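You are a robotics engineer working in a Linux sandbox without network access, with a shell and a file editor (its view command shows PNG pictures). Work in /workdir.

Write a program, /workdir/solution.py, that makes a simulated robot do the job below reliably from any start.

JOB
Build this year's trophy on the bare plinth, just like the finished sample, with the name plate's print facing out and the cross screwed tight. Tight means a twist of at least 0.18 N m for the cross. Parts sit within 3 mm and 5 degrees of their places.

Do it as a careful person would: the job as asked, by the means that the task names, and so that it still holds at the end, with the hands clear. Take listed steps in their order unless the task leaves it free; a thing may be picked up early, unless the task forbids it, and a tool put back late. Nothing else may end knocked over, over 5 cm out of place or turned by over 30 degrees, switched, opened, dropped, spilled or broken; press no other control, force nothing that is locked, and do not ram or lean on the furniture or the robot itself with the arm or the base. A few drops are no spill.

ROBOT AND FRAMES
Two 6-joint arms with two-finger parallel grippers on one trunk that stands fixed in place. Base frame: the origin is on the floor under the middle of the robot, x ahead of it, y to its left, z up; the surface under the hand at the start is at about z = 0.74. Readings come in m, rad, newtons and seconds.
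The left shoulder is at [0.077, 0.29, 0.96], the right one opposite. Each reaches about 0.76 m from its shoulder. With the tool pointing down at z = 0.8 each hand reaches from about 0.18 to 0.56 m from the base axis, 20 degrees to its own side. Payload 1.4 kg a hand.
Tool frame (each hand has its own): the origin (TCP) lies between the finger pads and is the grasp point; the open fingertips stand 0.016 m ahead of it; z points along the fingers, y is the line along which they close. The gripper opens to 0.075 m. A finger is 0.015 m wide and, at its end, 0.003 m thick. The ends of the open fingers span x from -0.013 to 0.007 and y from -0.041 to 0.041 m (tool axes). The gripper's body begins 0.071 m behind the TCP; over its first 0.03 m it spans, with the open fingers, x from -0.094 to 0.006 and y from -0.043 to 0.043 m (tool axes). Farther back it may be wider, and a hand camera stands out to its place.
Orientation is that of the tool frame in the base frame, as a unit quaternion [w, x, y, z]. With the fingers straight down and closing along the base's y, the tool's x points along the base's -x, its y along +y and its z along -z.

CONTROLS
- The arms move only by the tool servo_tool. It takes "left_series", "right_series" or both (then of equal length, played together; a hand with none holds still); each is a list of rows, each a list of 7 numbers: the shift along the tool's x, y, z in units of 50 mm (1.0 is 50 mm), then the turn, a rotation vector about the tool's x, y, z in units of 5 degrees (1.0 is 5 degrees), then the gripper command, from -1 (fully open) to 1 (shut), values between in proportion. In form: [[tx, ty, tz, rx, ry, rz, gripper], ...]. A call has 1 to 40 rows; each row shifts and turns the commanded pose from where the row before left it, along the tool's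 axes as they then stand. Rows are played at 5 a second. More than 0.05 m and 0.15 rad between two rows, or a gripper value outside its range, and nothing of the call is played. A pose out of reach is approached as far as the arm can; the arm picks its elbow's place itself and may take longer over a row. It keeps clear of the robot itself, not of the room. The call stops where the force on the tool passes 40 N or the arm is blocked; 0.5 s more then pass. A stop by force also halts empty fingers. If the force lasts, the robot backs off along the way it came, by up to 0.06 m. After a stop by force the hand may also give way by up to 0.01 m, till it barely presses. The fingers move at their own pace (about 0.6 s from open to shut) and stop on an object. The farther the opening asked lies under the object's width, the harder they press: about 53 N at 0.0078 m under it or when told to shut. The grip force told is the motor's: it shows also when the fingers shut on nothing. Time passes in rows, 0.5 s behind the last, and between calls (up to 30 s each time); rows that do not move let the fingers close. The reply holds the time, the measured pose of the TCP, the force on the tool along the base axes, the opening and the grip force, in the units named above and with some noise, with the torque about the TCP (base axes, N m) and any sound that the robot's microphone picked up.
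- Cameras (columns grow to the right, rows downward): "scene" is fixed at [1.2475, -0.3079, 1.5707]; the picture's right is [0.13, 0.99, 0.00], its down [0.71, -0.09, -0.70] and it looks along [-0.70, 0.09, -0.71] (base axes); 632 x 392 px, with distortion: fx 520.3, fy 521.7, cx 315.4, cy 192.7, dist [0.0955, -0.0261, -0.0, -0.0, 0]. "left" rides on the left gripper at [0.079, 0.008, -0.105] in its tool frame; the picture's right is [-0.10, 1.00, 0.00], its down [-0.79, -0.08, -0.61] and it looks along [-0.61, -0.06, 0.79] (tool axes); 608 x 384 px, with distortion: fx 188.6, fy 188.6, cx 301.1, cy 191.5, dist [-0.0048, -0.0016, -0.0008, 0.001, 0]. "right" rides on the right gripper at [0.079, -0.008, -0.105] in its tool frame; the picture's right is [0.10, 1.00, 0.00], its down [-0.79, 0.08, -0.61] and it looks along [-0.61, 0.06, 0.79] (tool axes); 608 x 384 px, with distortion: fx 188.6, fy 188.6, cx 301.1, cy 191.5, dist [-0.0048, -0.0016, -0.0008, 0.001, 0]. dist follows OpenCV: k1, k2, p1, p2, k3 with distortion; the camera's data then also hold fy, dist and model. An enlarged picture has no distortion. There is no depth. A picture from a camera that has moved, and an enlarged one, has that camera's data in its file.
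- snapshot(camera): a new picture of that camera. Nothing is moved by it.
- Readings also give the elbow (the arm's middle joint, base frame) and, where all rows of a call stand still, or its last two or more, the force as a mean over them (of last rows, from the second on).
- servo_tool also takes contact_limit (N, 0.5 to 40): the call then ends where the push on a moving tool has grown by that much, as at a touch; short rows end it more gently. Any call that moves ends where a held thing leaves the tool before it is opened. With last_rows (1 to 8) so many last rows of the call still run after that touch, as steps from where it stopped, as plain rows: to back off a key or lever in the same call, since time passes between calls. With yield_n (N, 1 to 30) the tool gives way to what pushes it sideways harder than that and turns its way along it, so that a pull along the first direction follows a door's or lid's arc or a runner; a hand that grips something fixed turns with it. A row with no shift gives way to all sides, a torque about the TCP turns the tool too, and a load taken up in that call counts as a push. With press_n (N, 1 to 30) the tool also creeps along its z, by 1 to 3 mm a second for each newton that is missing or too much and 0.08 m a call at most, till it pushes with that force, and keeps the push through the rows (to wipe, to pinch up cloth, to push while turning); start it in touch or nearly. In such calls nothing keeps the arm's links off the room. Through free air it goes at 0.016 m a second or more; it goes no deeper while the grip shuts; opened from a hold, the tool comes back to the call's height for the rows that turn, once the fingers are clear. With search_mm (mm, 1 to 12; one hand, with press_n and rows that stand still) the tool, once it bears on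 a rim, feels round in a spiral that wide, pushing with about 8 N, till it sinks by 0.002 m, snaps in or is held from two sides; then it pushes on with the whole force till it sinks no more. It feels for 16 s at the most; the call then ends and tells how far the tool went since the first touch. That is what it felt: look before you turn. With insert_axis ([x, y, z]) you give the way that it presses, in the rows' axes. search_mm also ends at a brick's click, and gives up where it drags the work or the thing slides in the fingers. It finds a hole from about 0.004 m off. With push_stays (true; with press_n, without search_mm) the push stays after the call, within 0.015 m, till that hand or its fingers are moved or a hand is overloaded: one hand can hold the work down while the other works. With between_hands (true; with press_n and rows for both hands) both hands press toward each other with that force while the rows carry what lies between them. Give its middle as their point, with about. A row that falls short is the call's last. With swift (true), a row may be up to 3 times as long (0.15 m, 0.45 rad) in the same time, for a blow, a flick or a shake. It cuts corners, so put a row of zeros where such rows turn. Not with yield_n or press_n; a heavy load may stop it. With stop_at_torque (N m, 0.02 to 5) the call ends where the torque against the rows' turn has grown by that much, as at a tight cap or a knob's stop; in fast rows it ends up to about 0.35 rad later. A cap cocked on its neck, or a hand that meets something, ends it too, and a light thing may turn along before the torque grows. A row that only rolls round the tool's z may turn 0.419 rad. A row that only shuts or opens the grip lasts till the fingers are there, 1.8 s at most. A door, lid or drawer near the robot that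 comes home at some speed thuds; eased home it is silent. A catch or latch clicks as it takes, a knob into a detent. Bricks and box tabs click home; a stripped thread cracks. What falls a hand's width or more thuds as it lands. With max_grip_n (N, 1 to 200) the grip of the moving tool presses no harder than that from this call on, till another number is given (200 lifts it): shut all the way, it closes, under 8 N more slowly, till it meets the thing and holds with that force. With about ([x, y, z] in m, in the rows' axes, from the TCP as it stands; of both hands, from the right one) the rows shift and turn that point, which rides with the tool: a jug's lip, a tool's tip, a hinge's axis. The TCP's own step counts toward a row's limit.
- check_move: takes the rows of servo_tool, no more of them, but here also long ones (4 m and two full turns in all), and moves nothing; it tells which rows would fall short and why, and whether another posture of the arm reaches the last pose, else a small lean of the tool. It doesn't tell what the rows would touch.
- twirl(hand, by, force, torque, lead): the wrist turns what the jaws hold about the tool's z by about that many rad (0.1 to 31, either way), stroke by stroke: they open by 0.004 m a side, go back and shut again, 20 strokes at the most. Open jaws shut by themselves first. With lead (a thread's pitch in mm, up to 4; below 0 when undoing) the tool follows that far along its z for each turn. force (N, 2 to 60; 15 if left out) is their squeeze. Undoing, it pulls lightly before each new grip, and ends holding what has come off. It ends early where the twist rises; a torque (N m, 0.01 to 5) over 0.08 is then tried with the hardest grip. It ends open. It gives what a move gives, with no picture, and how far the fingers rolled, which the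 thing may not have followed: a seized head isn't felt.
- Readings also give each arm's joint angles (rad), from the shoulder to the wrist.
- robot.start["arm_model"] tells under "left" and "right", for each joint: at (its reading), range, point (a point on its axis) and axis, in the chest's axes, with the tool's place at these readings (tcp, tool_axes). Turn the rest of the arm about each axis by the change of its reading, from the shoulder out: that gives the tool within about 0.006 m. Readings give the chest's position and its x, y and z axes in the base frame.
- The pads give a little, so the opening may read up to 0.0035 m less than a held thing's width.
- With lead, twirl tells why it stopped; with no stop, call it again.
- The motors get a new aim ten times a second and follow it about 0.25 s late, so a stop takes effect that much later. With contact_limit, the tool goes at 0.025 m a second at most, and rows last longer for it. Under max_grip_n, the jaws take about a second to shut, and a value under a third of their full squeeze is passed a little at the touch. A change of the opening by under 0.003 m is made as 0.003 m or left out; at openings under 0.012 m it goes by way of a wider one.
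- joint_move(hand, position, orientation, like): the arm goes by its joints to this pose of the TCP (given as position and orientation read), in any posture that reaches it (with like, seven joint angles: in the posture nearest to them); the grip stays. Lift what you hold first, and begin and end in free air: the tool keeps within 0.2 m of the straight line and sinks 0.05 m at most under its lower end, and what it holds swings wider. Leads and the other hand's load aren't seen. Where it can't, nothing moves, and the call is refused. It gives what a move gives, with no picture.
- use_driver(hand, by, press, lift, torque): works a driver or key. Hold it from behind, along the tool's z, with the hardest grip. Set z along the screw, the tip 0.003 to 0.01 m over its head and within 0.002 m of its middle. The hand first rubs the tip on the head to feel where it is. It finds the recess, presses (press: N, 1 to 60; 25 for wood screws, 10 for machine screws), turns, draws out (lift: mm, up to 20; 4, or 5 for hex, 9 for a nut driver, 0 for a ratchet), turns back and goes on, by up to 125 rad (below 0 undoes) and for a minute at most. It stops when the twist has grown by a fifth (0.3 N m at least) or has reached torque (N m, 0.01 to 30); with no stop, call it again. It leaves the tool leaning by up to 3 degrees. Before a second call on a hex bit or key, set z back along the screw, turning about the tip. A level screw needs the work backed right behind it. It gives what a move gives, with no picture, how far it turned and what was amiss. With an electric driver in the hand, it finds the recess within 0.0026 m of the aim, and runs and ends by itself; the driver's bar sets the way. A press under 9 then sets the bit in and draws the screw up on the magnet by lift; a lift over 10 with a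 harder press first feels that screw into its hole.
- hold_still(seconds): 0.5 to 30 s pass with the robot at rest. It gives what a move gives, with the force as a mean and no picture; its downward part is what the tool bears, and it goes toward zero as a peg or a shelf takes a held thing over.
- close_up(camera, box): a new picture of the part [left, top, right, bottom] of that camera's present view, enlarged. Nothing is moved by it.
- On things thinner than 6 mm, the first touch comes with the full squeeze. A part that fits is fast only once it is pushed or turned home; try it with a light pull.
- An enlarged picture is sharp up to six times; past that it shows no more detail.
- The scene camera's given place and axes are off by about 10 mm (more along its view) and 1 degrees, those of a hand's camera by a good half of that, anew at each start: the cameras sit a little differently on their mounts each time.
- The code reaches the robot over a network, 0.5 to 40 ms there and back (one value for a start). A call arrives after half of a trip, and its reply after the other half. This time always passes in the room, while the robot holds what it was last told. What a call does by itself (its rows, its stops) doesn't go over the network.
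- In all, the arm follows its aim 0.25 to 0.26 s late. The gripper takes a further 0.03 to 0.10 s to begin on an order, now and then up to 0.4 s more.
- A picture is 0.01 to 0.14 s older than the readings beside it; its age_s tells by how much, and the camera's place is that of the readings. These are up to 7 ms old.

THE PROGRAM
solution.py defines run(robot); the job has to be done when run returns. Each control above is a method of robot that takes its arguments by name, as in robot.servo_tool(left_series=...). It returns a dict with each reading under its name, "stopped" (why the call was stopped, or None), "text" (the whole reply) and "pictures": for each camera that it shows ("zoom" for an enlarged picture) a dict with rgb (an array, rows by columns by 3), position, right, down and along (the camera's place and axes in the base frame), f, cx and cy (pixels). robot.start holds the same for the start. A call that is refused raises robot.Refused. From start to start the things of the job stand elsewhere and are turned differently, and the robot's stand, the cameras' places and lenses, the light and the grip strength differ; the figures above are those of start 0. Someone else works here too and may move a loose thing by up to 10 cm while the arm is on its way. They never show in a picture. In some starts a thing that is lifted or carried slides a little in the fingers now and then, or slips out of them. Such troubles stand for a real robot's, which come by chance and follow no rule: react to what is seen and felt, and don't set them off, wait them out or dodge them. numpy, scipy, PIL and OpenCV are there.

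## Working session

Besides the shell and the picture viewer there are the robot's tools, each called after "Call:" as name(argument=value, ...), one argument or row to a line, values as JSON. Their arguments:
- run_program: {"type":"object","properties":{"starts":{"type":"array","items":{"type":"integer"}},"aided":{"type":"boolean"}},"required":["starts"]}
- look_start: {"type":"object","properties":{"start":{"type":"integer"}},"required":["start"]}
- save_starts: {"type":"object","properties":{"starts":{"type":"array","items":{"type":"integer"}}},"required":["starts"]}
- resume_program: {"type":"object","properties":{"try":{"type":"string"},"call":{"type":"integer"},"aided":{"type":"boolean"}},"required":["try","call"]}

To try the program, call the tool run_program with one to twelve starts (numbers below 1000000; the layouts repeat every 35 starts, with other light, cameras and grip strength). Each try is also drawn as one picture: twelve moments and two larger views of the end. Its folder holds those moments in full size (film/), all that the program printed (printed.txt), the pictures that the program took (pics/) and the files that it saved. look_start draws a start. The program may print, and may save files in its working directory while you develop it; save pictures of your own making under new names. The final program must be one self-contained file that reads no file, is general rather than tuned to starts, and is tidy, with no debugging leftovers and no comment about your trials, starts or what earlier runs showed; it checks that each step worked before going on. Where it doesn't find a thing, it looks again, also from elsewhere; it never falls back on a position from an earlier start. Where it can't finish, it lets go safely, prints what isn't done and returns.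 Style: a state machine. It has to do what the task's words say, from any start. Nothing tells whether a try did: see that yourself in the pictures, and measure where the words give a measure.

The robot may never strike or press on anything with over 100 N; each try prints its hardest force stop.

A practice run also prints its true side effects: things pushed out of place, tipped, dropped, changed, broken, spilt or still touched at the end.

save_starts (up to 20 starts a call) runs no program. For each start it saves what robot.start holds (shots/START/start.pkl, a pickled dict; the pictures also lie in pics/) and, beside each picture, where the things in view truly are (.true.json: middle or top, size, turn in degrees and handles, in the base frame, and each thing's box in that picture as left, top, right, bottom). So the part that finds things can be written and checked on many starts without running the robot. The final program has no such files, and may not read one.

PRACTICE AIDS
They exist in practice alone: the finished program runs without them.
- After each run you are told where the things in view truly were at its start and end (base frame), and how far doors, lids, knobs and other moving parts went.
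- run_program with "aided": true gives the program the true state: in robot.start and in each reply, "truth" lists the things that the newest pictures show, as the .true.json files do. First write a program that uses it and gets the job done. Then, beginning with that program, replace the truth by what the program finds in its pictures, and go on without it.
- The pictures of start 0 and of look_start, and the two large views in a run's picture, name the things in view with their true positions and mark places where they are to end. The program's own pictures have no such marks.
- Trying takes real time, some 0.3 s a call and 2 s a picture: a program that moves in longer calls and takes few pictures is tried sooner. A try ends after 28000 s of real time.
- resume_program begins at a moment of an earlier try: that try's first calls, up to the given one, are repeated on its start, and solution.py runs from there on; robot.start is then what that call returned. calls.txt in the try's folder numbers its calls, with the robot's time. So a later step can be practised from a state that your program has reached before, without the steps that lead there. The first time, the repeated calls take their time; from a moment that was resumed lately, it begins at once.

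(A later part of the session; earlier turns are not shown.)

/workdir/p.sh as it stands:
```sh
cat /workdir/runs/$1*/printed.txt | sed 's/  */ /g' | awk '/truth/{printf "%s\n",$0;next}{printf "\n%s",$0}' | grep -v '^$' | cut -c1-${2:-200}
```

```bash
cd /workdir; cat dev/g_plan.py
```

```text
# ---------------------------------------------------------------- the table, and ways to take things

TABLE = 0.74
TALLEST = 0.25              # nothing on the table stands higher than this
GRID = np.mgrid[0.14:0.87:0.04, -0.72:0.73:0.04].reshape(2, -1).T       # places at which the table is looked at
PAD_POINT = np.array([3.5, 0, 12.5]) * MM       # where the pads meet a thing, in the tool's frame
APPROACH = 0.045            # the hand comes straight down from this far above a grasp


def footprint(points):
    """The least upright box around some points."""
    (x, y), (length, width), degrees = cv2.minAreaRect(np.float32(points[:, :2]) * 1000)
    return prism(x * MM, y * MM, points[:, 2].max(), length * MM, width * MM, degrees * DEG)


def solid(shape, frame):
    """The obstacle that a thing makes."""
    points = apply(frame, shape.points)
    if (isinstance(shape, TurnedPart) or shape is CROSS) and abs(frame[2, 2]) > 0.95:
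        return prism(*frame[:2, 3], points[:, 2].max(), radius=shape.radius)
    return footprint(points)


class Bench:
    """What is known of the table and the things on it."""

    def __init__(self):
        self.table = TABLE
        self.bare = np.zeros(len(GRID), bool)       # where the table's top has been seen
        self.plinth = self.sample = None
        self.loose = {}                             # poses of the things that lie on the table
        self.built = []                             # names of the things that are in place on the plinth
        self.clutter = []                           # obstacles for whatever else was seen

    @property
    def grid(self):
        return np.c_[GRID, np.full(len(GRID), self.table)]

    def room(self):
        """The table, and walls to either side beyond which there may be anything."""
        sides = np.r_[GRID[self.bare, 1], -0.62, 0.5]
        return [prism(0.5, 0, self.table, 1.4, 3.0), prism(0.5, sides.min() - 0.5, 2.0, 2.0, 1.0),
                prism(0.5, sides.max() + 0.5, 2.0, 2.0, 1.0)]

    def unknown(self):
        """The obstacles while it is not known what stands where."""
        return self.obstacles() + [prism(0.8, 0, self.table + TALLEST, 0.9, 3.0), prism(0.5, 0, self.table + 0.06, 1.0, 3.0)]

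    def covers(self, camera, name, place):
        """The other things that stand between a camera and a place, in the camera's frame."""
        solids = [apply(frame, AT_REST[other].points) for other, frame in self.loose.items() if other != name]
        solids += [apply(self.plinth, np.vstack(placed(other))) for other in self.built
                   if other != name and (name not in self.built or other == "name plate")]
        if name not in self.built:
            solids += [apply(self.plinth, piece) for piece in PLINTH_BLOCK + ROD]
        solids = [apply(inverse(camera), points) for points in solids]
        return [points for points in solids if points[:, 2].min() > 0.005
                and np.linalg.norm(points.mean(0)) < np.linalg.norm(place - camera[:3, 3])]

    def trophies(self, without=()):
        """The obstacles that the plinth, what is built on it and the sample make."""
        found = []
        for plinth, names in ((self.plinth, set(self.built) - set(without)), (self.sample, SHAPES)):
            if plinth is not None:
                found += [footprint(apply(plinth, PLINTH_POINTS))]
                found += [solid(SHAPES[name], plinth @ goal_on_plinth(name)) for name in names]
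        if self.plinth is not None and "rod" not in without:
            found.append(prism(*apply(self.plinth, ROD_LENGTH * UP), radius=ROD_RADIUS))
        return found

    def things(self, without=()):
        return (self.clutter + self.trophies(without)
                + [solid(AT_REST[name], frame) for name, frame in self.loose.items() if name not in without])

    def obstacles(self, without=()):
        return self.room() + self.things(without)

    def free_spots(self, name):
        near = np.linalg.norm(GRID[:, None] - GRID, axis=2) < 0.06
        return self.grid[(near @ self.bare.astype(int) >= 7) & (distances(self.things([name]), self.grid) > 0.05)]


def pinching(point, floor, heading, lean):
    """The tool's pose with its pads over a point and its lowest corner at a height."""
    axes = leaning(heading, lean)
    position = point - axes @ PAD_POINT
    position[2] = floor - (axes @ FINGER_CORNER)[2]
    return pose(axes, position)


def heading_of(tool):
    return wrap(bearing(tool[:3, 1]) - np.pi / 2)


def lean_of(tool):
    return float(np.arctan2(-tool[2, 0], -tool[2, 2]))


def carrying(frame, hold, heading):
    """The tool's pose that holds a thing at a pose, turned about the thing's upright to give a heading."""
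    swing = heading - heading_of(frame @ inverse(hold))
    return pose(turn(swing * UP) @ frame[:3, :3], frame[:3, 3]) @ inverse(hold)


def outward_of(arm, frame):
    return bearing(frame[:3, 3] - arm.linkage.base)


def workable(arm, tools, lifts, slack=0.07):
    """For each tool pose: does the arm reach it at all these heights above it?"""
    lifted = np.stack([shifted(np.array(tools), lift * UP) for lift in lifts], 1)
    return arm.linkage.slack(arm.posture(lifted)).min(1) > slack


def grasp_choices(name, frame, outward):
    """Families of tool poses that take a resting thing: the opening that they need, and each pose with its cost."""
    place, leans = frame[:3, 3], np.arange(-12, 58, 3) * DEG
    if name == "name plate":
        ahead = bearing(frame[:3, 0])
        by_ends = [(pinching(place, place[2] + floor * MM, ahead, lean), abs(lean - 39 * DEG) * 4 + floor / 5 - 2)
                   for lean in leans[leans > 0] for floor in (18, 27)]
        by_faces = [(pinching(place, place[2] + 20 * MM, ahead + way, lean), abs(lean - 24 * DEG) * 2)
                    for lean in leans for way in (-np.pi / 2, np.pi / 2)]
        return [(WIDEST, by_ends), (0.022, by_faces)]
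    if name == "cross":
        middle = apply(frame, 26 * MM * UP)
        by_bar = [(pinching(middle, middle[2] - 4.5 * MM, bearing(frame[:3, 2]) + way, lean), abs(lean + 6 * DEG) * 4)
                  for lean in leans for way in (0, np.pi)]
        return [(0.048, by_bar)]
    part = STACK[name]
    choices = [(pinching(place, place[2] + part.pinch, outward + aside, lean), abs(lean - 44 * DEG) * 6 + abs(aside))
               for lean in leans[leans > 0] for aside in np.arange(-75, 76, 15) * DEG]
    return [(min(WIDEST, part.width + 0.016), choices)]


def deliverable(arm, bench, name, holds, opening):
    """For each way of holding a thing: can the arm bring it to its place on the plinth?"""
    if name == "name plate":
        tools = bench.plinth @ goal_on_plinth(name) @ np.linalg.inv(holds)
        good = workable(arm, tools, (0, 0.05))
        for lift in (0, 0.03):
            postures = arm.posture(shifted(tools[good], lift * UP))
            good[good] = arm.clearance(postures, bench.obstacles([name]), opening, alone=True) > 0.006
        return good
    tip = bench.plinth @ pose(None, ROD_LENGTH * UP)
    tools = [carrying(tip, hold, outward_of(arm, tip)) for hold in holds]
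    steep = np.array([lean_of(tool) > (60 if name == "cross" else 33) * DEG for tool in tools])
    return steep & workable(arm, tools, (0.04, 0, -0.01) if name == "cross" else (0.04, 0, -0.05))


Grasp = namedtuple("Grasp", "cost arm hold opening direct")


def plan_grasps(arms, bench, name, frame):
    """The ways to take a thing, the best first. Those that lead straight to its place come before all others."""
    grasps, things, shape = [], bench.things([name]) + bench.room()[1:], SHAPES[name]
    marks = apply(frame, (shape.middle + shape.corners) / 2)
    for arm in arms:
        for opening, choices in grasp_choices(name, frame, outward_of(arm, frame)):
            tools, costs = map(np.array, zip(*choices))
            keep = workable(arm, tools, (0, APPROACH))
            if not keep.any():
                continue
            tools, holds, postures = tools[keep], np.linalg.inv(tools[keep]) @ frame, arm.posture(tools[keep])
            gaps = arm.clearance(postures, things, opening, alone=True)
            heights = arm.clearance(postures, bench.room()[:1], opening, alone=True)
            hidden = sum(weight * ~arm.sees(arm.posture(shifted(tools, lift * UP)), marks, things, opening, True).all(1)
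                         for lift, weight in ((APPROACH, 4), (0.004, 2)))
            direct = deliverable(arm, bench, name, holds, opening)
            reach = np.linalg.norm(frame[:2, 3] - arm.linkage.base[:2])
            costs = costs[keep] + np.maximum(0.02 - gaps, 0) * 250 + hidden + 3 * reach + 20 * ~direct
            grasps += [Grasp(costs[index], arm, holds[index], opening, direct[index])
                       for index in np.flatnonzero((gaps > 0.003) & (heights > 0.0005))]
    return sorted(grasps, key=lambda grasp: grasp.cost)


def plan_relay(arm, bench, name, hold, lay):
    """A pose on free table in which the arm can leave a thing lying as it lay, for a better grasp."""
    shape, arms = SHAPES[name], (arm, arm.other)
    rest = resting(shape, lay[:3, :3])
    frames = np.array([standing(*spot, yaw) @ rest for spot in bench.free_spots(name) for yaw in np.arange(0, 360, 20) * DEG]
                      ).reshape(-1, 4, 4)
    frames = frames[workable(arm, frames @ inverse(hold), (0, APPROACH), 0.12)]
    gaps = arm.clearance(arm.posture(frames @ inverse(hold)), bench.things([name]) + bench.room()[1:], arm.opening + 0.016, True)
    frames, gaps = frames[gaps > 0.015], gaps[gaps > 0.015]
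    costs = [min(6 * abs(np.linalg.norm(frame[:2, 3] - each.linkage.base[:2]) - 0.42)
                 + np.hypot(*frame[:2, 2]) * abs(wrap(bearing(frame[:3, 2]) - outward_of(each, frame))) for each in arms)
             + 0.5 * abs(wrap(heading_of(frame @ inverse(hold)) - outward_of(arm, frame))) - 50 * min(gap, 0.04)
             for frame, gap in zip(frames, gaps)]
    trials = [(grasp.cost, index) for index in np.argsort(costs)[:10]
              for grasp in plan_grasps(arms, bench, name, frames[index])[:1]]
    if not trials:
        raise Trouble("there is no free place to put the %s" % name)
    return frames[min(trials)[1]]


def turning_grip(cross, heading, lift=0.0):
    """The tool's pose on the top of the cross as it stands on the rod."""
    return pinching(cross[:3, 3], cross[2, 3] + 33 * MM + lift, heading, 55 * DEG)


def plan_strokes(arms, bench, cross):
    """The arm that has most room for quarter turns of the cross, and the heading at which they end."""
    best = []
    for arm in arms:
        headings = outward_of(arm, cross) + np.arange(-70, 71, 5) * DEG
        postures = arm.posture(np.array([turning_grip(cross, heading) for heading in headings]))
        gaps = arm.clearance(postures, bench.obstacles(SHAPES), 0.026, alone=True)
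        room = np.minimum(np.minimum(arm.linkage.slack(postures), 0.4), np.nan_to_num(gaps) * 25)
        best += [(room[first:first + 21].min() - 0.002 * abs(first - 4), arm, headings[first + 1]) for first in range(9)]
    room, arm, heading = max(best, key=lambda choice: choice[0])
    if room < 0.02:
        raise Trouble("neither arm can turn the cross")
    return arm, heading


def plan_hold_down(arm, bench, sweep):
    """The pose in which a shut hand bears on the plinth, clear of the other arm's postures."""
    points = apply(bench.plinth, block((-8, -35), (-46, 46), (0,)))
    choices = [(pinching(point, point[2], outward_of(arm, bench.plinth) + aside, lean), abs(lean - 0.6) + abs(aside) / 2 + index // 2)
               for index, point in enumerate(points) for lean in np.arange(20, 60, 5) * DEG for aside in np.arange(-60, 61, 10) * DEG]
    tools, costs = map(np.array, zip(*choices))
    keep = workable(arm, tools, (0, APPROACH))
    postures = arm.posture(shifted(tools[keep], 0.012 * UP))
    gaps = np.minimum(arm.clearance(postures, bench.obstacles(), 0.0, alone=True) + 0.01,
                      arm.apart(postures, arm.other, sweep, 0.0) - 0.02)
    if not np.any(gaps > 0.012):
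        raise Trouble("the %s hand has no room to hold the plinth down" % arm.side)
    return tools[keep][np.argmin(costs[keep] - 200 * np.minimum(gaps, 0.021))]
```

```bash
cd /workdir; cat dev/h_sight.py dev/i_job.py
```

```text
# ---------------------------------------------------------------- looking about

def around(obstacle, height):
    """A ring of points a little outside an obstacle."""
    return circle(np.hypot(*obstacle[3:5]) + obstacle[6] + 0.01, height, 8) + [*obstacle[:2], 0]


class Lookout:
    """Finds out where the hands and the things truly are."""

    def __init__(self, arms, bench):
        self.arms, self.bench = arms, bench
        self.random = np.random.default_rng(1)

    def rest_posture(self, arm, variant=0):
        sign = np.sign(arm.linkage.base[1])
        heading, lean, x, y = ((-0.15, 0.35, 0.26, 0.31), (-0.5, 0.45, 0.29, 0.22), (0.1, 0.15, 0.25, 0.27))[variant % 3]
        return arm.posture(pose(leaning(sign * heading, lean), (x, sign * y, self.bench.table + 0.32)))

    def rest(self, arm, obstacles):
        if np.abs(arm.joints - self.rest_posture(arm)).max() > 0.1:
            arm.go(self.rest_posture(arm), obstacles)

    def viewpoints(self, arm, obstacles, low, high, count, towards=None):
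        """Random postures that are clear of the obstacles, with the TCP between two corners."""
        places = self.random.uniform(low, high, (count, 3))
        aims = places - arm.linkage.base if towards is None else towards - places
        headings = np.arctan2(aims[:, 1], aims[:, 0]) + self.random.uniform(-0.8, 0.8, count)
        leans = self.random.uniform(*((-0.3, 0.6) if towards is None else (0, 1.1)), count)
        postures = arm.posture(np.array([pose(leaning(*angles), place) for place, *angles in zip(places, headings, leans)]))
        postures = postures[arm.linkage.slack(postures) > 0.12]
        return postures[arm.clearance(postures, obstacles) > 0.03]

    def high_viewpoints(self, arm, count, towards=None):
        """Viewpoints on the arm's own side that are safe whatever stands on the table."""
        near, far = np.sort(np.sign(arm.linkage.base[1]) * np.array([-0.1, 0.42]))
        return self.viewpoints(arm, self.bench.unknown(), (0.2, near, self.bench.table + 0.2),
                               (0.55, far, self.bench.table + 0.38), count, towards)

    def measure_hand(self, arm, calibration):
        for variant in range(3):
            arm.go(self.rest_posture(arm, variant), self.bench.unknown())
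            view = arm.look(apply(arm.tool, block((7,), (-45, 45), (16, -20))))
            fit = fit_fingers(view, arm.opening, arm.mount)
            note('fingers',fit.support,fit.error,twist(inverse(arm.mount)@inverse(fit.frame))/MM)
            if fit.support > 0.8:
                return calibration.add_fingers(arm, fit)
        raise Trouble("the %s fingers were not found in their camera's picture" % arm.side)

    def find_plinth(self):
        """Searches for the plinth that is being built on. Returns the arm that sees it, and its fit."""
        bench = self.bench
        for variant in (1, 2, 0):
            for arm in self.arms:
                arm.go(self.rest_posture(arm, variant), bench.unknown())
                for place in dark_blocks(arm.look(), bench.table)[:3]:
                    if bench.sample is None or np.linalg.norm(place - bench.sample[:3, 3]) > 0.05:
                        fit = first_plinth_fit(arm.look(place + PLINTH_POINTS, 1.8), place, bench.built)
                        if fit:
                            return arm, fit
        raise Trouble("the plinth was not found")

    def calibrate(self):
        """Looks at the plinth from many postures to learn how each arm's readings are off."""
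        bench, obstacles = self.bench, self.bench.unknown()
        for arm in self.arms:
            self.rest(arm, obstacles)
        calibration = Calibration(self.arms, bench.table)
        for arm in self.arms:
            self.measure_hand(arm, calibration)
        calibration.add_plinth(*self.find_plinth())
        for arm in self.arms:
            self.rest(arm.other, obstacles)
            used, points = [arm.joints], apply(calibration.plinth, PLINTH_POINTS)
            postures = self.high_viewpoints(arm, 3000, points.mean(0))
            postures = postures[arm.sees(postures, points).all(1)]
            while calibration.agreeing(arm) < 7:
                if len(used) > 14 or not len(postures):
                    raise Trouble("the sightings of the plinth disagree")
                apart = np.linalg.norm(postures[:, None] - used, axis=2).min(1)
                used.append(postures[np.argsort(apart)[int(len(apart) * (0.5 if len(used) < 2 else 0.95))]])
                arm.go(used[-1], obstacles)
                doubt = 1 / (1 + calibration.agreeing(arm))
                view = arm.look(apply(calibration.plinth, PLINTH_POINTS), 1.25 + 0.7 * doubt)
                fit = fit_plinth(view, inverse(arm.camera) @ calibration.plinth, 0.015 * doubt, 0.04 * doubt)
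                note(arm.side,fit.support,twist(inverse(calibration.plinth)@arm.camera@fit.frame)/MM)
                if fit.support > 0.7:
                    calibration.add_plinth(arm, fit)
        bench.plinth = calibration.plinth
        bench.table = bench.plinth[2, 3] - PLINTH_HEIGHT
        note('cal',calibration.values/MM,*[np.linalg.norm(calibration.sighting_misses(a),axis=1) for a in self.arms])

    def find_sample(self, arm, view):
        bench = self.bench
        for place in dark_blocks(view, bench.table):
            if np.linalg.norm(place - bench.plinth[:3, 3]) > 0.1:
                close = arm.look(np.vstack([place + PLINTH_POINTS, place + 0.2 * UP]), 1.4)
                fit = first_plinth_fit(close, place, list(SHAPES))
                if fit:
                    return self.upright(arm.camera, fit.frame)
        return None

    def upright(self, camera, frame):
        """A plinth's pose on the table, from its pose in a camera's frame."""
        seen = camera @ frame
        return standing(*seen[:2, 3], self.bench.table + PLINTH_HEIGHT, bearing(seen[:3, 0]))

    @staticmethod
    def legible(eyes, points):
        """For each eye and point on the table: is the view near and steep enough to tell what lies there?"""
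        return np.sum((points - eyes) ** 2, -1) < 0.75 * (eyes - points)[..., 2]

    def in_view(self, arm, points, obstacles):
        return arm.sees(arm.joints, points, obstacles)[0] & self.legible(arm.camera[:3, 3], points)

    def scan(self, arm):
        """Brings the bench up to date with all that one wide picture shows. Returns which places of the grid it shows."""
        bench, view, into = self.bench, arm.look(), inverse(arm.camera)
        if bench.sample is None:
            bench.sample = self.find_sample(arm, view)
        tall, eye = bench.trophies(), arm.camera[:3, 3]
        shown = self.in_view(arm, bench.grid, tall)
        columns, rows = view.project(apply(into, bench.grid[shown])).T.astype(int)
        bench.bare[shown] |= view.maps["table"][rows.clip(0, view.height - 1), columns.clip(0, view.width - 1)] > 0.8
        bench.clutter = [thing for thing in bench.clutter if not self.in_view(arm, around(thing, bench.table), tall).all()]
        known, confirmed = np.zeros((view.height, view.width), bool), []
        for name, frame in list(bench.loose.items()):
            shape = AT_REST[name]
            mask = silhouette(view, shape.pieces, into @ frame)
            zone = grown(mask, int(view.focal * 0.005 / np.linalg.norm(frame[:3, 3] - eye)) + 1)
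            if not self.in_view(arm, apply(frame, shape.corners), bench.things([name])).all():
                known |= zone
            elif view.maps[shape.material][zone].sum() > 0.4 * mask.sum():
                known |= zone
                confirmed.append(name)
            else:
                note('gone',name)
                del bench.loose[name]
        for patch in patches(view, 12):
            place = view.on_plane(centroid(patch), bench.table + 0.008)
            rim = grown(patch, 3) & ~grown(patch, 1)
            if (known[patch].mean() < 0.3 and view.maps["table"][rim].mean() > 0.5 and self.in_view(arm, place[None], ())[0]
                    and unblocked(eye[None], place[None], tall, 0.005)[0]):
                self.examine(arm, view, patch, confirmed)
        return shown & unblocked(eye[None], bench.grid, tall, 0.015)

    def examine(self, arm, view, patch, confirmed):
        """Takes a close look at an unexplained patch, and enters it as one of the job's things or as clutter."""
        bench = self.bench
        edge = np.argwhere(grown(patch, 2) & ~grown(patch, 1))[:, ::-1]
        spread = np.array([view.on_plane(pixel, bench.table) for pixel in edge])
        close, middle = arm.look(spread, 1.6), view.on_plane(centroid(patch), bench.table)
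        pixel = close.project(apply(inverse(arm.camera), middle))
        near = sorted(patches(close, 0.3 * patch.sum()), key=lambda other: np.linalg.norm(centroid(other) - pixel))
        names = [name for name in AT_REST if name not in confirmed + bench.built
                 and (name != "holder" or "name plate" in bench.built)]
        covers = arm.finger_covers() + bench.covers(arm.camera, None, middle + 0.03 * unit(arm.camera[:3, 3] - middle))
        found = identify(close, near[0], bench.table, names, covers) if near else None
        if found:
            name, bench.loose[name] = found
            confirmed.append(name)
            bench.clutter = [thing for thing in bench.clutter if distances([thing], found[1][:3, 3]) > 0.005]
        elif np.all(arm.sees(arm.joints, spread, bench.trophies())):
            sight = middle - arm.camera[:3, 3]
            depth = np.ptp(spread @ level(bearing(sight)))
            height = min(depth * -sight[2] / np.hypot(*sight[:2]), 2 * np.ptp(spread, axis=0).max(), TALLEST)
            bench.clutter.append(footprint(spread + height * UP))
            note('clutter',bench.clutter[-1])

    def survey(self, wanted, hint=None):
        """Looks over the table from fresh viewpoints until the wanted things are found.

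        With a hint it looks near that place first; without one it goes on until little is left unseen.
        """
        bench = self.bench
        reach = np.min([np.linalg.norm(GRID - arm.linkage.base[:2], axis=1) for arm in self.arms], 0)
        worth = 1.0 * (reach < 0.74) * (np.abs(GRID[:, 1]) < 0.62)
        if hint is not None:
            worth *= 1 + 30 * (np.linalg.norm(GRID - hint[:2], axis=1) < 0.14)
        for arm in self.arms:
            self.rest(arm, bench.obstacles())
        choices = []
        for arm in self.arms:
            postures = self.high_viewpoints(arm, 900)[:150]
            eyes = (arm.linkage.forward(postures) @ arm.mount)[:, None, :3, 3]
            shown = self.legible(eyes, bench.grid) & arm.sees(postures, bench.grid, alone=True)
            choices += [(arm, *choice) for choice in zip(postures, shown)]
        for _ in range(10):
            arm, posture, expected = max(choices, key=lambda choice: worth @ choice[2])
            found = all(name in bench.loose for name in wanted)
            if found and (hint is not None or bench.sample is not None and worth @ expected < 25):
                break
            self.rest(arm.other, bench.unknown())
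            arm.go(posture, bench.unknown())
            shown = self.scan(arm)
            note('survey',arm.side,arm.camera[:3,3],worth@expected,worth@shown,list(bench.loose))
            worth *= np.where(shown, 0.05, np.where(expected, 0.5, 1))

    def measure(self, arm, name, frame, shift, tilt=0.01, border=1.5):
        """A thing's pose as this arm now sees it, or None if it is not near the given pose."""
        shape = (AT_REST if name in self.bench.loose else SHAPES)[name]
        view = arm.look(apply(frame, shape.corners + np.sign(shape.corners - shape.middle) * shift), border)
        covers = arm.finger_covers() + self.bench.covers(arm.camera, name, frame[:3, 3])
        fit = fit_thing(view, shape, inverse(arm.camera) @ frame, shift, tilt, covers)
        note('measure',name,fit.support,share(view,shape.material,shape.pieces,fit.frame),twist(inverse(frame)@arm.camera@fit.frame)/MM,fit=(shape.pieces,fit.frame))
        return arm.camera @ fit.frame if fit.support > 0.55 else None

    def watch_rod(self, watcher, carrier, postures):
        """Puts the watcher where it sees the rod from the carrier's side. Returns the plinth's pose in its camera."""
        bench = self.bench
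        tip = apply(bench.plinth, ROD_LENGTH * UP)
        points = np.vstack([apply(bench.plinth, PLINTH_POINTS), tip - 0.02 * UP, tip + circle(0.025, 0.02, 6)])
        choices = self.viewpoints(watcher, bench.obstacles(), tip + [-0.25, -0.3, -0.02], tip + [0.1, 0.3, 0.15], 6000, tip)
        choices = choices[watcher.sees(choices, points, alone=True).all(1) & watcher.sees(choices, points[:-6]).all(1)]
        choices = choices[watcher.apart(choices, carrier, postures) > 0.035]
        if not len(choices):
            raise Trouble("the %s arm finds no place to watch the rod from" % watcher.side)
        sights = tip - (watcher.linkage.forward(choices) @ watcher.mount)[:, :3, 3]
        lengths, heading = np.linalg.norm(sights, axis=1), heading_of(carrier.linkage.forward(postures[0]))
        costs = (np.abs(np.abs(wrap(np.arctan2(sights[:, 1], sights[:, 0]) - heading)) - np.pi / 2) * 3
                 + np.abs(np.arcsin(-sights[:, 2] / lengths) - 20 * DEG) * 3 + lengths * 8)
        note('watch',len(choices),costs.min(),sights[np.argmin(costs)],heading/DEG)
        watcher.go(choices[np.argmin(costs)], bench.obstacles())
        return self.measure_plinth(watcher)

    def measure_plinth(self, arm):
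        bench = self.bench
        view = arm.look(apply(bench.plinth, PLINTH_POINTS), 1.3)
        fit = fit_plinth(view, inverse(arm.camera) @ bench.plinth, 0.006, 0.015, arm.finger_covers(), bench.built)
        note('plinth',fit.support,twist(inverse(bench.plinth)@arm.camera@fit.frame)/MM,fit=(PLINTH_FACE,fit.frame))
        if fit.support < 0.6:
            raise Trouble("the plinth is not where it was")
        return fit.frame

# ---------------------------------------------------------------- the job

CARRYING_GRIP = 30          # newtons


class Job:
    def __init__(self, robot):
        self.arms = [Arm(robot, side) for side in ("left", "right")]
        self.arms[0].other, self.arms[1].other = self.arms[::-1]
        self.bench = Bench()
        self.lookout = Lookout(self.arms, self.bench)
        self.name = self.arm = self.hold = None       # the thing in hand, that hand, and the thing's pose in it

    def pick(self):
        bench, name = self.bench, self.name
        frame = bench.loose[name]
        grasp = plan_grasps(self.arms, bench, name, frame)[0]
        arm = self.arm = grasp.arm
        self.lookout.rest(arm.other, bench.obstacles())
        arm.set_opening(grasp.opening)
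        note('pick',name,arm.side,lean_of(frame@inverse(grasp.hold))/DEG,heading_of(frame@inverse(grasp.hold))/DEG,grasp.cost)
        arm.go(arm.posture(shifted(frame @ inverse(grasp.hold), APPROACH * UP)), bench.obstacles())
        for shift, lift in ((0.012, 0.004), (0.003, 0.0)):
            seen = self.lookout.measure(arm, name, frame, shift, 0.01 if name in STACK else 0.03)
            if seen is None and lift:
                raise Trouble("the %s is not where it was" % name)
            seen = frame if seen is None else seen
            frame = shifted(frame, seen[:3, 3] - frame[:3, 3]) if name in STACK else seen
            goal = shifted(frame @ inverse(grasp.hold), lift * UP)
            if lift:
                arm.glide([shifted(goal, 0.03 * UP), goal])
            else:
                note('settle',arm.settle(goal, (0.0012, 0.0012, 0.0007), PAD_POINT),(goal[:3,3]-arm.tool[:3,3])/MM)
        arm.set_opening(0, max_grip_n=CARRYING_GRIP)
        self.hold = inverse(arm.tool) @ frame
        self.hold[1, 3] -= apply(self.hold, SHAPES[name].middle)[1]
        note('closed',arm.opening/MM,arm.reply[arm.side+'_finger_force'])
        del bench.loose[name]
        arm.glide([shifted(arm.tool, APPROACH * UP)])
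        self.check_hold(0.003)

    def check_hold(self, shift):
        arm, shape = self.arm, SHAPES[self.name]
        seen = self.lookout.measure(arm, self.name, arm.tool @ self.hold, shift, 0.04, 1.1)
        if seen is None:
            raise Trouble("the %s is not in the hand" % self.name)
        self.hold = inverse(arm.tool) @ seen
        arm.load = np.c_[apply(self.hold, shape.middle)[None], np.linalg.norm(shape.points - shape.middle, axis=1).max()]

    def sight(self, seen_plinth):
        """Where the rod's tip and the held part are, as the carrying arm reckons places, from both cameras."""
        arm, watcher, shape, bench = self.arm, self.arm.other, SHAPES[self.name], self.bench
        part = arm.tool @ self.hold
        lowest = STACK_HEIGHTS.get(self.name, STACK_HEIGHTS['crown'])
        region = np.vstack([apply(part, shape.corners), apply(bench.plinth, [[0, 0, max(lowest, 0.12)]])])
        planes = []
        for looker in (arm, watcher):
            view, into = looker.look(region, 1.3), inverse(looker.camera)
            covers = [apply(into @ arm.tool, piece) for piece in fingers(arm.opening)] + looker.finger_covers()
            fit = fit_thing(view, shape, into @ part, 0.002 if looker is arm else 0.006, 0.03, covers)
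            covers += [apply(fit.frame, shape.points)]
            plinth, doubt = (seen_plinth, 0.003) if looker is watcher else (into @ bench.plinth, 0.008)
            if self.name in STACK:
                rod = fit_rod(view, plinth, lowest, doubt, covers)
            else:
                rod = fit_tip(view, plinth, doubt, covers)
            normal = unit(np.cross(rod.frame[:3, 2], rod.frame[:3, 3]))
            note(looker.side,fit.support,twist(inverse(into@part)@fit.frame)/MM,'rod',rod.support,normal@fit.frame[:3,3]/MM,normal@fit.frame[:3,2]/DEG,fit=(shape.pieces,fit.frame),fit2=(ROD if self.name in STACK else ROD_TIP,rod.frame))
            if fit.support < 0.5 or rod.support < 0.35:
                raise Trouble("the %s or the rod was not found in the %s picture" % (self.name, looker.side))
            planes.append(np.r_[looker.camera[:3, :3] @ normal, normal @ fit.frame[:3, 3], normal @ fit.frame[:3, 2]])
            if looker is arm:
                part = looker.camera @ fit.frame
                self.hold = inverse(arm.tool) @ part
        planes = np.array(planes)
        offset, tilt = np.linalg.solve(planes[:, :2], planes[:, 3:]).T
        ray, camera = inverse(seen_plinth)[:3, :3] @ fit.frame[:3, 3], inverse(seen_plinth)[:3, 3]
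        height = camera[2] + ray[2] * ((offset - camera[:2]) @ ray[:2]) / (ray[:2] @ ray[:2]) - ROD_LENGTH
        note('sight',offset/MM,height/MM,'tilt',tilt/DEG)
        return pose(turn([tilt[1], -tilt[0], 0]) @ part[:3, :3], part[:3, 3] - np.r_[offset, height]), np.r_[offset, height]

    def align(self, aside):
        arm, bench, name = self.arm, self.bench, self.name
        tip = bench.plinth @ pose(None, ROD_LENGTH * UP)
        tool = carrying(tip, self.hold, outward_of(arm, tip) + aside)
        postures = arm.posture(np.array([shifted(tool, lift * UP) for lift in (0.02, 0.06, -0.04, -0.1)]))
        arm.go(arm.posture(shifted(tool, 0.04 * UP)), bench.obstacles())
        seen_plinth = self.lookout.watch_rod(arm.other, arm, postures[arm.linkage.slack(postures) > 0])
        arm.glide([shifted(tool, 0.012 * UP)])
        for attempt in range(6):
            tip, offset = self.sight(seen_plinth)
            entry = arm.posture(tip @ inverse(self.hold))
            drop = -arm.linkage.jacobian(entry, tip[:3, 3])[2, 1]
            shoulder = np.eye(6)[1] / drop
            hover = arm.linkage.forward(entry - 0.004 * shoulder)
            miss = apply(hover, self.hold[:3, 3]) - apply(arm.tool, self.hold[:3, 3])
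            note('miss',miss/MM)
            if np.hypot(*miss[:2]) < 0.0006 and abs(miss[2]) < 0.003:
                break
            note('settle',arm.settle(hover, (0.0004, 0.0004, 0.0015), self.hold[:3, 3]))
        return seen_plinth, offset, shoulder

    def thread(self):
        arm, bench, name = self.arm, self.bench, self.name
        seen_plinth, offset, shoulder = self.align(0.0)
        before = arm.tool @ self.hold
        arm.move(arm.joints + (offset[2] + 0.008) * shoulder, 0.003)
        note('entered',((arm.tool@self.hold)[:3,3]-before[:3,3])/MM,arm.force)
        tip, offset = self.sight(seen_plinth)
        if offset[2] > -0.003:
            raise Trouble("the %s did not go on the rod" % name)
        depths = np.arange(offset[2], STACK_HEIGHTS[name] - ROD_LENGTH, -0.002)
        tools = np.array([shifted(tip, depth * UP) for depth in depths]) @ inverse(self.hold)
        postures = arm.posture(tools)
        arm.load = None
        free = (arm.linkage.slack(postures) > 0.03) & (arm.clearance(postures, bench.obstacles(STACK)) > 0.002)
        count = int(np.argmin(np.r_[free, False]))
        note('lower to',depths[count-1]/MM,'of',depths[-1]/MM)
        note(arm.move(postures[:count], 0.006),(tools[count-1][:3,3]-arm.tool[:3,3])/MM,arm.force)
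        arm.set_opening(arm.opening + 0.012)
        arm.glide([shifted(arm.tool, -0.05 * level(heading_of(arm.tool)) + 0.01 * UP)])
        bench.built.append(name)
        self.lookout.measure(arm.other, name, arm.other.camera @ seen_plinth @ goal_on_plinth(name), 0.003)
```

```bash
cd /workdir; cat dev/x_truth.py dev/x_dev.py dev/e18.py dev/e17.py; cat sh.py; ls runs | tail -20; head -30 v/top.txt
```

```text
def true_frame(n,t,table=.74):
    x,y,z=t['centre'];yaw=t['yaw']*DEG
    if n=='cross': return standing(x,y,z+table-.74,yaw)@pose(turn([t['tilt']*DEG,0,0]))@pose(None,(0,0,-.02))
    if n in('name plate','holder'): return standing(x,y,table+.003,yaw+np.pi/2)
    if n in('bare plinth','finished trophy'): return standing(x,y,table+.03,yaw+np.pi/2)@pose(None,(.008,0,0))
    return standing(x,y,table)
def fill(B,T,plinth=False):
    P=true_frame('bare plinth',T['bare plinth'])
    if plinth: B.plinth=P
    d=B.plinth[:3,3]-P[:3,3]
    for n,t in T.items():
        if n in SHAPES and n not in B.built: B.loose[n]=shifted(true_frame(n,t),d)
    B.sample=true_frame('finished trophy',T['finished trophy']) if 'finished trophy' in T else shifted(P,(.4,.08,0))
    B.bare=(GRID[:,1]>P[1,3]-.6)&(GRID[:,1]<P[1,3]+.6)&(GRID[:,0]>P[0,3]-.22)
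    B.clutter=[prism(P[0,3]+.225,P[1,3]+.29,.785,.04,.08),prism(P[0,3]+.37,P[1,3]-.49,.93,radius=.06)]
def compare(B,T):
    for n in ['bare plinth','finished trophy',*SHAPES]:
        f={'bare plinth':B.plinth,'finished trophy':B.sample}.get(n,B.loose.get(n))
        if n not in T or f is None: print('   cmp',n,'found' if f is not None else 'MISSING','' if n in T else 'no truth');continue
        t=true_frame(n,T[n]);print('   cmp',n,((f-t)[:3,3]/MM).round(0),'%.0f'%(turn_vector(f[:3,:3]@t[:3,:3].T)[2]/DEG),end=';')
    print('\n   clutter',np.array(B.clutter))

import pickle,os,time,traceback
np.set_printoptions(precision=2,suppress=True,linewidth=200)
DEV=dict(calls=0,shots=[],t0=time.time())
class Counted:
    def __init__(s,r): s.r=r;s.start=r.start;s.Refused=r.Refused
    def __getattr__(s,n):
        def f(**k):
            DEV['calls']+=1;x=getattr(s.r,n)(**k)
            if x.get('stopped') or 'sound' in x['text'].lower(): print('   !',DEV['calls'],x.get('stopped'),[l for l in x['text'].split('\n') if 'sound' in l.lower()])
            for t in x.get('truth',()): DEV.setdefault('T',{})[t['name']]=t
            return x
        return f
    def __reduce__(s): return (int,())
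def note(*a,shot=None,**k):
    if shot:
        A,p=shot;DEV['shots'].append(dict(pic={k:v for k,v in p.items() if k!='rgb'},jpg=cv2.imencode('.png',p['rgb'])[1],side=A.side,links=A.links,camera=A.camera,mount=A.mount,w=A.opening,call=DEV['calls'],colour=A.table_colour,fits=[],notes=[]));return
    text=' '.join('%.2f'%x if isinstance(x,float) else str(x) for x in a)
    if k and DEV['shots']: DEV['shots'][-1]['fits']+=list(k.values());DEV['shots'][-1]['notes'].append(text)
    if a: print('%d[%d]'%(DEV['calls'],len(DEV['shots'])-1),text,flush=True)
def checkpoint(J,label):
    for A in J.arms: A.reply={k:v for k,v in A.reply.items() if k!='pictures'}
    pickle.dump((J.__dict__ and flat(J),DEV['calls'],DEV.get('T')),open('ck_%04d_%s.pkl'%(DEV['calls'],label.replace(' ','_')),'wb'))
class Pk(pickle.Pickler):
    def persistent_id(s,o): return o.__name__ if isinstance(o,type) and globals().get(o.__name__) is o and o.__module__==__name__ else None
class Up(pickle.Unpickler):
    def persistent_load(s,n): return globals()[n]
def flat(J):
    import io;b=io.BytesIO();Pk(b).dump(J);return b.getvalue()
def restore(path,robot):
    import io;b,DEV['calls'],DEV['T']=pickle.load(open(path,'rb'));J=Up(io.BytesIO(b)).load()
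    for A in J.arms: A.robot=robot
    return J
def run(robot):
    robot=Counted(robot);DEV['T']={t['name']:t for t in robot.start.get('truth',())}
    try: main(robot)
    except Exception: traceback.print_exc()
    pickle.dump(DEV['shots'],open('shots.pkl','wb'));print('real time %.0f'%(time.time()-DEV['t0']))
def main(robot):
    J=Job(robot);J.lookout.calibrate();B=J.bench;checkpoint(J,'calibrated')
    J.lookout.survey(list(SHAPES));checkpoint(J,'surveyed')
    compare(B,DEV['T']);pickle.dump(DEV['T'],open('T.pkl','wb'))
def tr(robot,n='name plate'):
    r=robot.snapshot(camera='scene');T={t['name']:t for t in r['truth']}
    print('      truth',[(t['centre'],t['yaw'],t['tilt']) for t in (T.get(n),T.get('bare plinth'),T.get('plate holder')) if t])
    return T
def main(robot):
    print('clock',time.time()%10000)
    if RESUME: J=restore(RESUME,robot);B=J.bench
    else:
        J=Job(robot);J.lookout.calibrate();B=J.bench
        for A in J.arms: J.lookout.rest(A,B.unknown());robot.snapshot(camera=A.side)
        fill(B,DEV['T']);checkpoint(J,'calibrated')
    J.name='name plate';tr(robot)
    if ENDS(B): 
        old=globals()['grasp_choices'];globals()['grasp_choices']=lambda *a: old(*a)[:1]
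    J.pick();tr(robot);A=J.arm;A.load=None
    checkpoint(J,'plate')
    goal=lambda P,lift: shifted(P@goal_on_plinth('name plate'),(SLOT_DEPTH+lift)*UP)@inverse(J.hold)
    P=B.plinth
    note('clear',A.clearance(A.posture(np.array([goal(P,l) for l in(.04,.02,0)])),B.obstacles()))
    A.go(A.posture(goal(P,.035)),B.obstacles())
    def see(P,shift):
        view=A.look(np.vstack([apply(P,PLINTH_POINTS),apply(A.tool@J.hold,PLATE.corners)]),1.1);into=inverse(A.camera)
        fit=fit_thing(view,PLATE,into@A.tool@J.hold,.002,.02,A.finger_covers())
        pf=fit_plinth(view,into@P,shift,.015,A.finger_covers()+[apply(fit.frame,PLATE.points)],B.built)
        note('see',fit.support,twist(inverse(into@A.tool@J.hold)@fit.frame)/MM,pf.support,'rel',twist(inverse(pf.frame@pose(None,(SLOT_X,0,0)))@fit.frame)/MM,fit=(PLATE.pieces,fit.frame),f2=(PLINTH_FACE,pf.frame),f3=(SLOT_RIM,pf.frame),f4=(SLOT,pf.frame))
        assert pf.support>.5
        return A.camera@pf.frame,inverse(A.tool)@A.camera@fit.frame
    P,J.hold=see(P,.008)
    A.glide([goal(P,.008)]);P,_=see(P,.003)
    for k,(dx,dy) in enumerate(((0,0),(1.7,0),(-1.7,0),(0,2.2),(0,0))):
        t=shifted(goal(P,.003),(dx*MM,dy*MM,0))
        A.glide([t]);note('settle',A.settle(t,(.0004,.0004,.001),J.hold[:3,3]));see(P,.002)
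        A.glide([shifted(t,-.009*UP)],.002)
        note('down',dx,dy,twist(inverse(P@pose(None,(SLOT_X,0,0)))@A.tool@J.hold)/MM,A.force);tr(robot);see(P,.002)
        if k<4: A.glide([goal(P,.007)],.003,free=True);P,J.hold=see(P,.002)
    A.glide([shifted(t,-.012*UP)],.002);note('down',twist(inverse(P@pose(None,(SLOT_X,0,0)))@A.tool@J.hold)/MM,A.force);tr(robot)
    A.set_opening(min(WIDEST,A.opening+.016));tr(robot);A.glide([shifted(A.tool,.03*UP)]);tr(robot)
    P=A.camera@J.lookout.measure_plinth(A)
    J.lookout.measure(A,'name plate',P@goal_on_plinth('name plate'),.003,.05)
    print('clock',time.time()%10000)
def ENDS(B): return B.plinth[0,3]>.45
import sys;sys.path[:0]=['/workdir/dev']
from util import *
load(globals(),'a_geo','b_shapes','c_view')
# sh.py run idx... : overlay of stored fits
r=sorted(glob.glob('runs/%s*'%sys.argv[1]))[-1] if '/' not in sys.argv[1] else sys.argv[1]
S=pickle.load(open(r+'/shots.pkl','rb'));ims=[]
import os;sc=float(os.environ.get('S',.8))
idx=[j for a in sys.argv[2:] for j in (range(int(a.split(':')[0]),int(a.split(':')[1])+1) if ':' in a else [int(a)])]
for i in idx:
    s=S[i];rgb=cv2.imdecode(s['jpg'],1);v=View(dict(s['pic'],rgb=rgb));im=np.ascontiguousarray(rgb[:,:,::-1])
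    for k,(pcs,G) in enumerate(s['fits']):
        for u in v.project(apply(G,outline(v,pcs,G,spacing=6)[0])): cv2.circle(im,(int(u[0]*8),int(u[1]*8)),7,[(0,255,0),(255,255,0),(255,0,255)][k%3],-1,cv2.LINE_AA,3)
    im=cv2.resize(im[::-1,::-1],None,fx=sc,fy=sc,interpolation=cv2.INTER_AREA);cv2.putText(im,'%d %s %s'%(i,s['side'],(s['notes'] or [''])[0][:30]),(4,14),0,.45,(0,255,255));ims.append(im)
tile(ims,int(os.environ.get('N',4)))
020_start1
021_start1
022_start1
023_start1
024_start1
025_start1
026_start1
027_start1
028_start1
029_start1
030_start1
031_start1
032_start0
032_start1
033_start0
033_start1
033_start12
033_start15
033_start17
033_start9
%Cpu(s):  0.0 us,  2.4 sy,  0.0 ni, 97.6 id,  0.0 wa,  0.0 hi,  0.0 si,  0.0 st 
MiB Mem :   3984.7 total,   3537.1 free,    319.1 used,    350.8 buff/cache     
MiB Swap:      0.0 total,      0.0 free,      0.0 used.   3665.6 avail Mem 

  PID USER      PR  NI    VIRT    RES    SHR S  %CPU  %MEM     TIME+ COMMAND
    1 root      10 -10   65564  13420  10072 S   0.0   0.3   0:56.78 process_a+
    2 root      20   0       0      0      0 S   0.0   0.0   0:00.00 kthreadd
    3 root      20   0       0      0      0 S   0.0   0.0   0:00.00 pool_work+
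    4 root       0 -20       0      0      0 I   0.0   0.0   0:00.00 kworker/R+
    5 root       0 -20       0      0      0 I   0.0   0.0   0:00.00 kworker/R+
    6 root       0 -20       0      0      0 I   0.0   0.0   0:00.00 kworker/R+
    7 root       0 -20       0      0      0 I   0.0   0.0   0:00.00 kworker/R+
%Cpu(s):  0.0 us,  0.0 sy,  0.0 ni,100.0 id,  0.0 wa,  0.0 hi,  0.0 si,  0.0 st 
MiB Mem :   3984.7 total,   3537.1 free,    319.9 used,    349.9 buff/cache     
MiB Swap:      0.0 total,      0.0 free,      0.0 used.   3664.8 avail Mem 

  PID USER      PR  NI    VIRT    RES    SHR S  %CPU  %MEM     TIME+ COMMAND
    1 root      10 -10   65564  13420  10072 S   0.0   0.3   0:56.83 process_a+
    2 root      20   0       0      0      0 S   0.0   0.0   0:00.00 kthreadd
    3 root      20   0       0      0      0 S   0.0   0.0   0:00.00 pool_work+
    4 root       0 -20       0      0      0 I   0.0   0.0   0:00.00 kworker/R+
    5 root       0 -20       0      0      0 I   0.0   0.0   0:00.00 kworker/R+
    6 root       0 -20       0      0      0 I   0.0   0.0   0:00.00 kworker/R+
    7 root       0 -20       0      0      0 I   0.0   0.0   0:00.00 kworker/R+
%Cpu(s):  0.0 us,  2.5 sy,  0.0 ni, 97.5 id,  0.0 wa,  0.0 hi,  0.0 si,  0.0 st 
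MiB Mem :   3984.7 total,   3537.1 free,    319.9 used,    349.9 buff/cache     
MiB Swap:      0.0 total,      0.0 free,      0.0 used.   3664.8 avail Mem 

  PID USER      PR  NI    VIRT    RES    SHR S  %CPU  %MEM     TIME+ COMMAND
    1 root      10 -10   65560  13416  10072 S   0.0   0.3   0:56.87 process_a+
```

```bash
cd /workdir; grep -h '%Cpu' v/top.txt | awk '{print $2}' | tr '\n' ' '; echo; grep -E 'python' v/top.txt | head; for s in 0 1 9; do echo == $s; sh p.sh 033_start$s/ 220 | tail -n +1 | head -90; done
```

```text
0.0 0.0 0.0 0.0 2.5 30.8 2.3 93.3 51.2 0.0 us, 4.8 
 5354 agent     20   0   18552  14632   8696 S   4.9   0.4   0:00.09 python3.13
 5351 agent     20   0  514860 127536  61820 R  59.2   3.1   0:05.07 python3.13
 5346 agent     20   0   19412  15736   8796 S   4.9   0.4   0:00.21 python3.13
 5400 agent     20   0  515520 126080  60100 R  94.1   3.1   0:02.46 python3.13
 5357 agent     20   0  528088 140984  62008 R  89.4   3.5   0:09.17 python3.13
 5338 agent     20   0   19532  15896   8820 S   4.7   0.4   0:00.39 python3.13
 5341 agent     20   0  527092 139796  61824 S   4.7   3.4   0:09.98 python3.13
 5387 agent     20   0  527044 139780  61932 R  98.5   3.4   0:08.67 python3.13
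 5351 agent     20   0  539220 152324  62216 R  98.4   3.7   0:18.21 python3.13
 5357 agent     20   0  539944 153320  62476 R  93.5   3.8   0:19.27 python3.13
== 0
== 1
== 9cat: '/workdir/runs/033_start0/*/printed.txt': No such file or directory
cat: '/workdir/runs/033_start1/*/printed.txt': No such file or directory
cat: '/workdir/runs/033_start9/*/printed.txt': No such file or directory
```

View /workdir/start0/pics/000_scene.png

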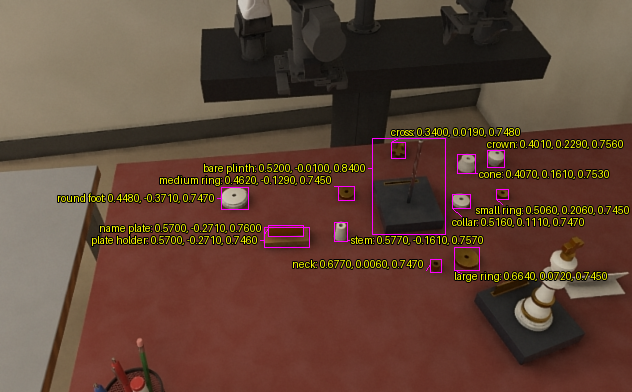

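```bash
cd /workdir; cat > p.sh <<'E'
cat /workdir/runs/$1/printed.txt 2>/dev/null | sed 's/  */ /g' | grep -v '^$' | cut -c1-${2:-200}
E
sh p.sh 033_start9 160; echo; sh p.sh 033_start0 170 | tail -n +18
```

```text
7[0] fingers 0.96 0.33 [-2.35 -4.57 -9.26 8.76 -1.77 -0.77]
10[1] fingers 0.95 0.26 [ 1.72 -2.51 -7.79 3.11 -3.64 -9.1 ]
14[3] first [0.55 0. 0.76] 0.69 [False, False, False]
17[4] left 0.72 [ 3.09 -2.43 2.87 -12.42 24.56 0.6 ]
20[5] left 0.11 [ 4.85 -13.41 13.58 -27.89 -20.56 -20.58]
23[6] left 0.08 [ 9.76 26.62 -21.18 35.84 14.75 35.53]
26[7] left 0.47 [ 10.19 -18.36 20.83 -13.04 -61.01 -27.01]
29[8] left 0.67 [ 0.26 2.4 -1.33 -10.48 2.26 32.7 ]
32[9] left 0.44 [ 1.68 -1.8 -11.31 9.9 -1.34 22.16]
35[10] left 0.37 [ 17.71 10.84 23.65 -13.98 -53.7 31.1 ]
38[11] left 0.76 [ 0.96 -6.66 17.18 -7.61 -25.21 29.23]
41[12] left 0.74 [ -4.75 -4.37 -0.9 -11.15 -1.22 11.29]
44[13] left 0.67 [-2.73 -1.42 -6.89 -0.82 9.31 -9.07]
47[14] left 0.59 [ 4.34 -5.28 -8.04 -15.25 14.74 -2.54]
50[15] left 0.74 [ 0.53 -4.54 2.39 6.8 3.33 6.6 ]
53[16] left 0.73 [ -0.35 -5.76 0.43 16.6 -9.45 -12.8 ]
56[17] left 0.70 [ 1.48 1.15 -1.3 18.29 2.24 6.03]
Traceback (most recent call last):
 File "solution.py", line 1727, in run
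 try: main(robot)
 ~~~~^^^^^^^
 File "solution.py", line 1731, in main
 J=Job(robot);J.lookout.calibrate();B=J.bench;checkpoint(J,'calibrated')
 ~~~~~~~~~~~~~~~~~~~^^
 File "solution.py", line 1391, in calibrate
 raise Trouble("the sightings of the plinth disagree")
<run_path>.Trouble: the sightings of the plinth disagree
real time 87

61[18] cal [ 15.04 -2.88 -7.41 -65.81 -13.85 50.82 1.82 1.13 14.62 0. -0.09 0.05 -3.61 2.74 -1.21 -54.11 4.31 -2.45 5.7 -33.38 0.6 0.86 2.5 5.88 -0.07 -0.02 0.11 -1.97
 2.66 -3.56 0.16 -15.16 536.64 -27.05 769.63 -33.87] [2.5 2.86 3.51 3.59 3.48 1.12 3.14] [1.25 2.14 3.14 2.19 2.57 2.46 2.28]
67[20] identify [('cross', 0.94, 0.9), ('cross', 0.94, 0.9), ('cross', 0.95, 0.87)]
68[21] identify [('medium ring', 0.97, 0.98), ('large ring', 0.57, 0.22), ('small ring', 0.55, 0.4)]
68[21] survey right [ 0.18 -0.2 1.08] 139.00 132.00 ['cross', 'medium ring']
74[23] first [ 1. -0.65 0.76] 0.49 [False, False, False]
75[24] identify [('cone', 0.91, 0.99), ('crown', 0.76, 0.33), ('collar', 0.66, 0.35)]
75[24] survey left [0.17 0.36 1.11] 115.35 115.35 ['cross', 'medium ring', 'cone']
81[26] first [ 0.91 -0.55 0.76] 0.36 [True, True, False]
82[27] identify [('name plate', 0.8, 0.98), ('name plate', 0.78, 0.44), ('name plate', 0.74, 0.2)]
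83[28] identify [('large ring', 0.42, 0.16)]
83[28] clutter [ 0.55 -0.29 0.77 0.02 0.01 1.48 0. ]
84[29] identify [('large ring', 0.42, 0.16)]
84[29] clutter [ 0.58 -0.29 0.83 0.04 0.02 1.56 0. ]
85[30] clutter [ 0.56 -0.26 0.76 0.02 0.01 1.54 0. ]
86[31] identify [('stem', 0.89, 0.98), ('crown', 0.64, 0.22), ('collar', 0.61, 0.15)]
87[32] identify [('collar', 0.98, 1.0), ('crown', 0.85, 0.77), ('cone', 0.69, 0.27)]
87[32] survey right [ 0.38 -0.24 1.11] 73.40 58.60 ['cross', 'medium ring', 'cone', 'name plate', 'stem', 'collar']
93[34] identify [('small ring', 0.97, 0.9), ('neck', 0.69, 0.45), ('cross', 0.52, 0.15)]
93[34] survey left [0.36 0.36 1.12] 66.95 66.53 ['cross', 'medium ring', 'cone', 'name plate', 'stem', 'collar', 'small ring']
99[36] identify [('round foot', 1.0, 1.0), ('cone', 0.63, 0.15), ('crown', 0.57, 0.15)]
99[36] survey right [ 0.36 -0.33 1.11] 37.85 37.85 ['cross', 'medium ring', 'cone', 'name plate', 'stem', 'collar', 'small ring', 'round foot']
102[37] survey right [ 0.14 -0.27 1.07] 19.43 19.50 ['cross', 'medium ring', 'cone', 'name plate', 'stem', 'collar', 'small ring', 'round foot']
108[39] identify [('large ring', 0.98, 0.96), ('cross', 0.56, 0.34), ('cross', 0.56, 0.24)]
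109[40] identify [('neck', 0.92, 0.96), ('cross', 0.47, 0.23), ('cross', 0.42, 0.2)]
109[40] survey left [0.34 0.09 1.11] 18.82 9.72 ['cross', 'medium ring', 'cone', 'name plate', 'stem', 'collar', 'small ring', 'round foot', 'large ring', 'neck']
112[41] survey left [0.16 0.41 1.12] 11.94 11.79 ['cross', 'medium ring', 'cone', 'name plate', 'stem', 'collar', 'small ring', 'round foot', 'large ring', 'neck']
118[43] first [0.79 0.08 0.76] 0.99 [True, True, True]
118[43] survey right [ 0.41 -0.29 1.13] 8.69 6.93 ['cross', 'medium ring', 'cone', 'name plate', 'stem', 'collar', 'small ring', 'round foot', 'large ring', 'neck']
123[44] survey left [0.38 0.32 1.14] 7.31 7.31 ['cross', 'medium ring', 'cone', 'name plate', 'stem', 'collar', 'small ring', 'round foot', 'large ring', 'neck']
 cmp bare plinth [ 9. -17. -0.] -2; cmp finished trophy found no truth
 cmp name plate [ -3. -19. -0.] -2; cmp round foot [ -7. -15. -0.] -0; cmp large ring [ 9. -19. -0.] -0; cmp cone [ 14. -15. -0.] 0; cmp medium ring [ 3. -11. -0.] 0; cmp
 cmp cross [ 8. -6. -1.] -2;
 clutter [[ 0.55 -0.29 0.77 0.02 0.01 1.48 0. ]
 [ 0.58 -0.29 0.83 0.04 0.02 1.56 0. ]
 [ 0.56 -0.26 0.76 0.02 0.01 1.54 0. ]]
real time 191
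```

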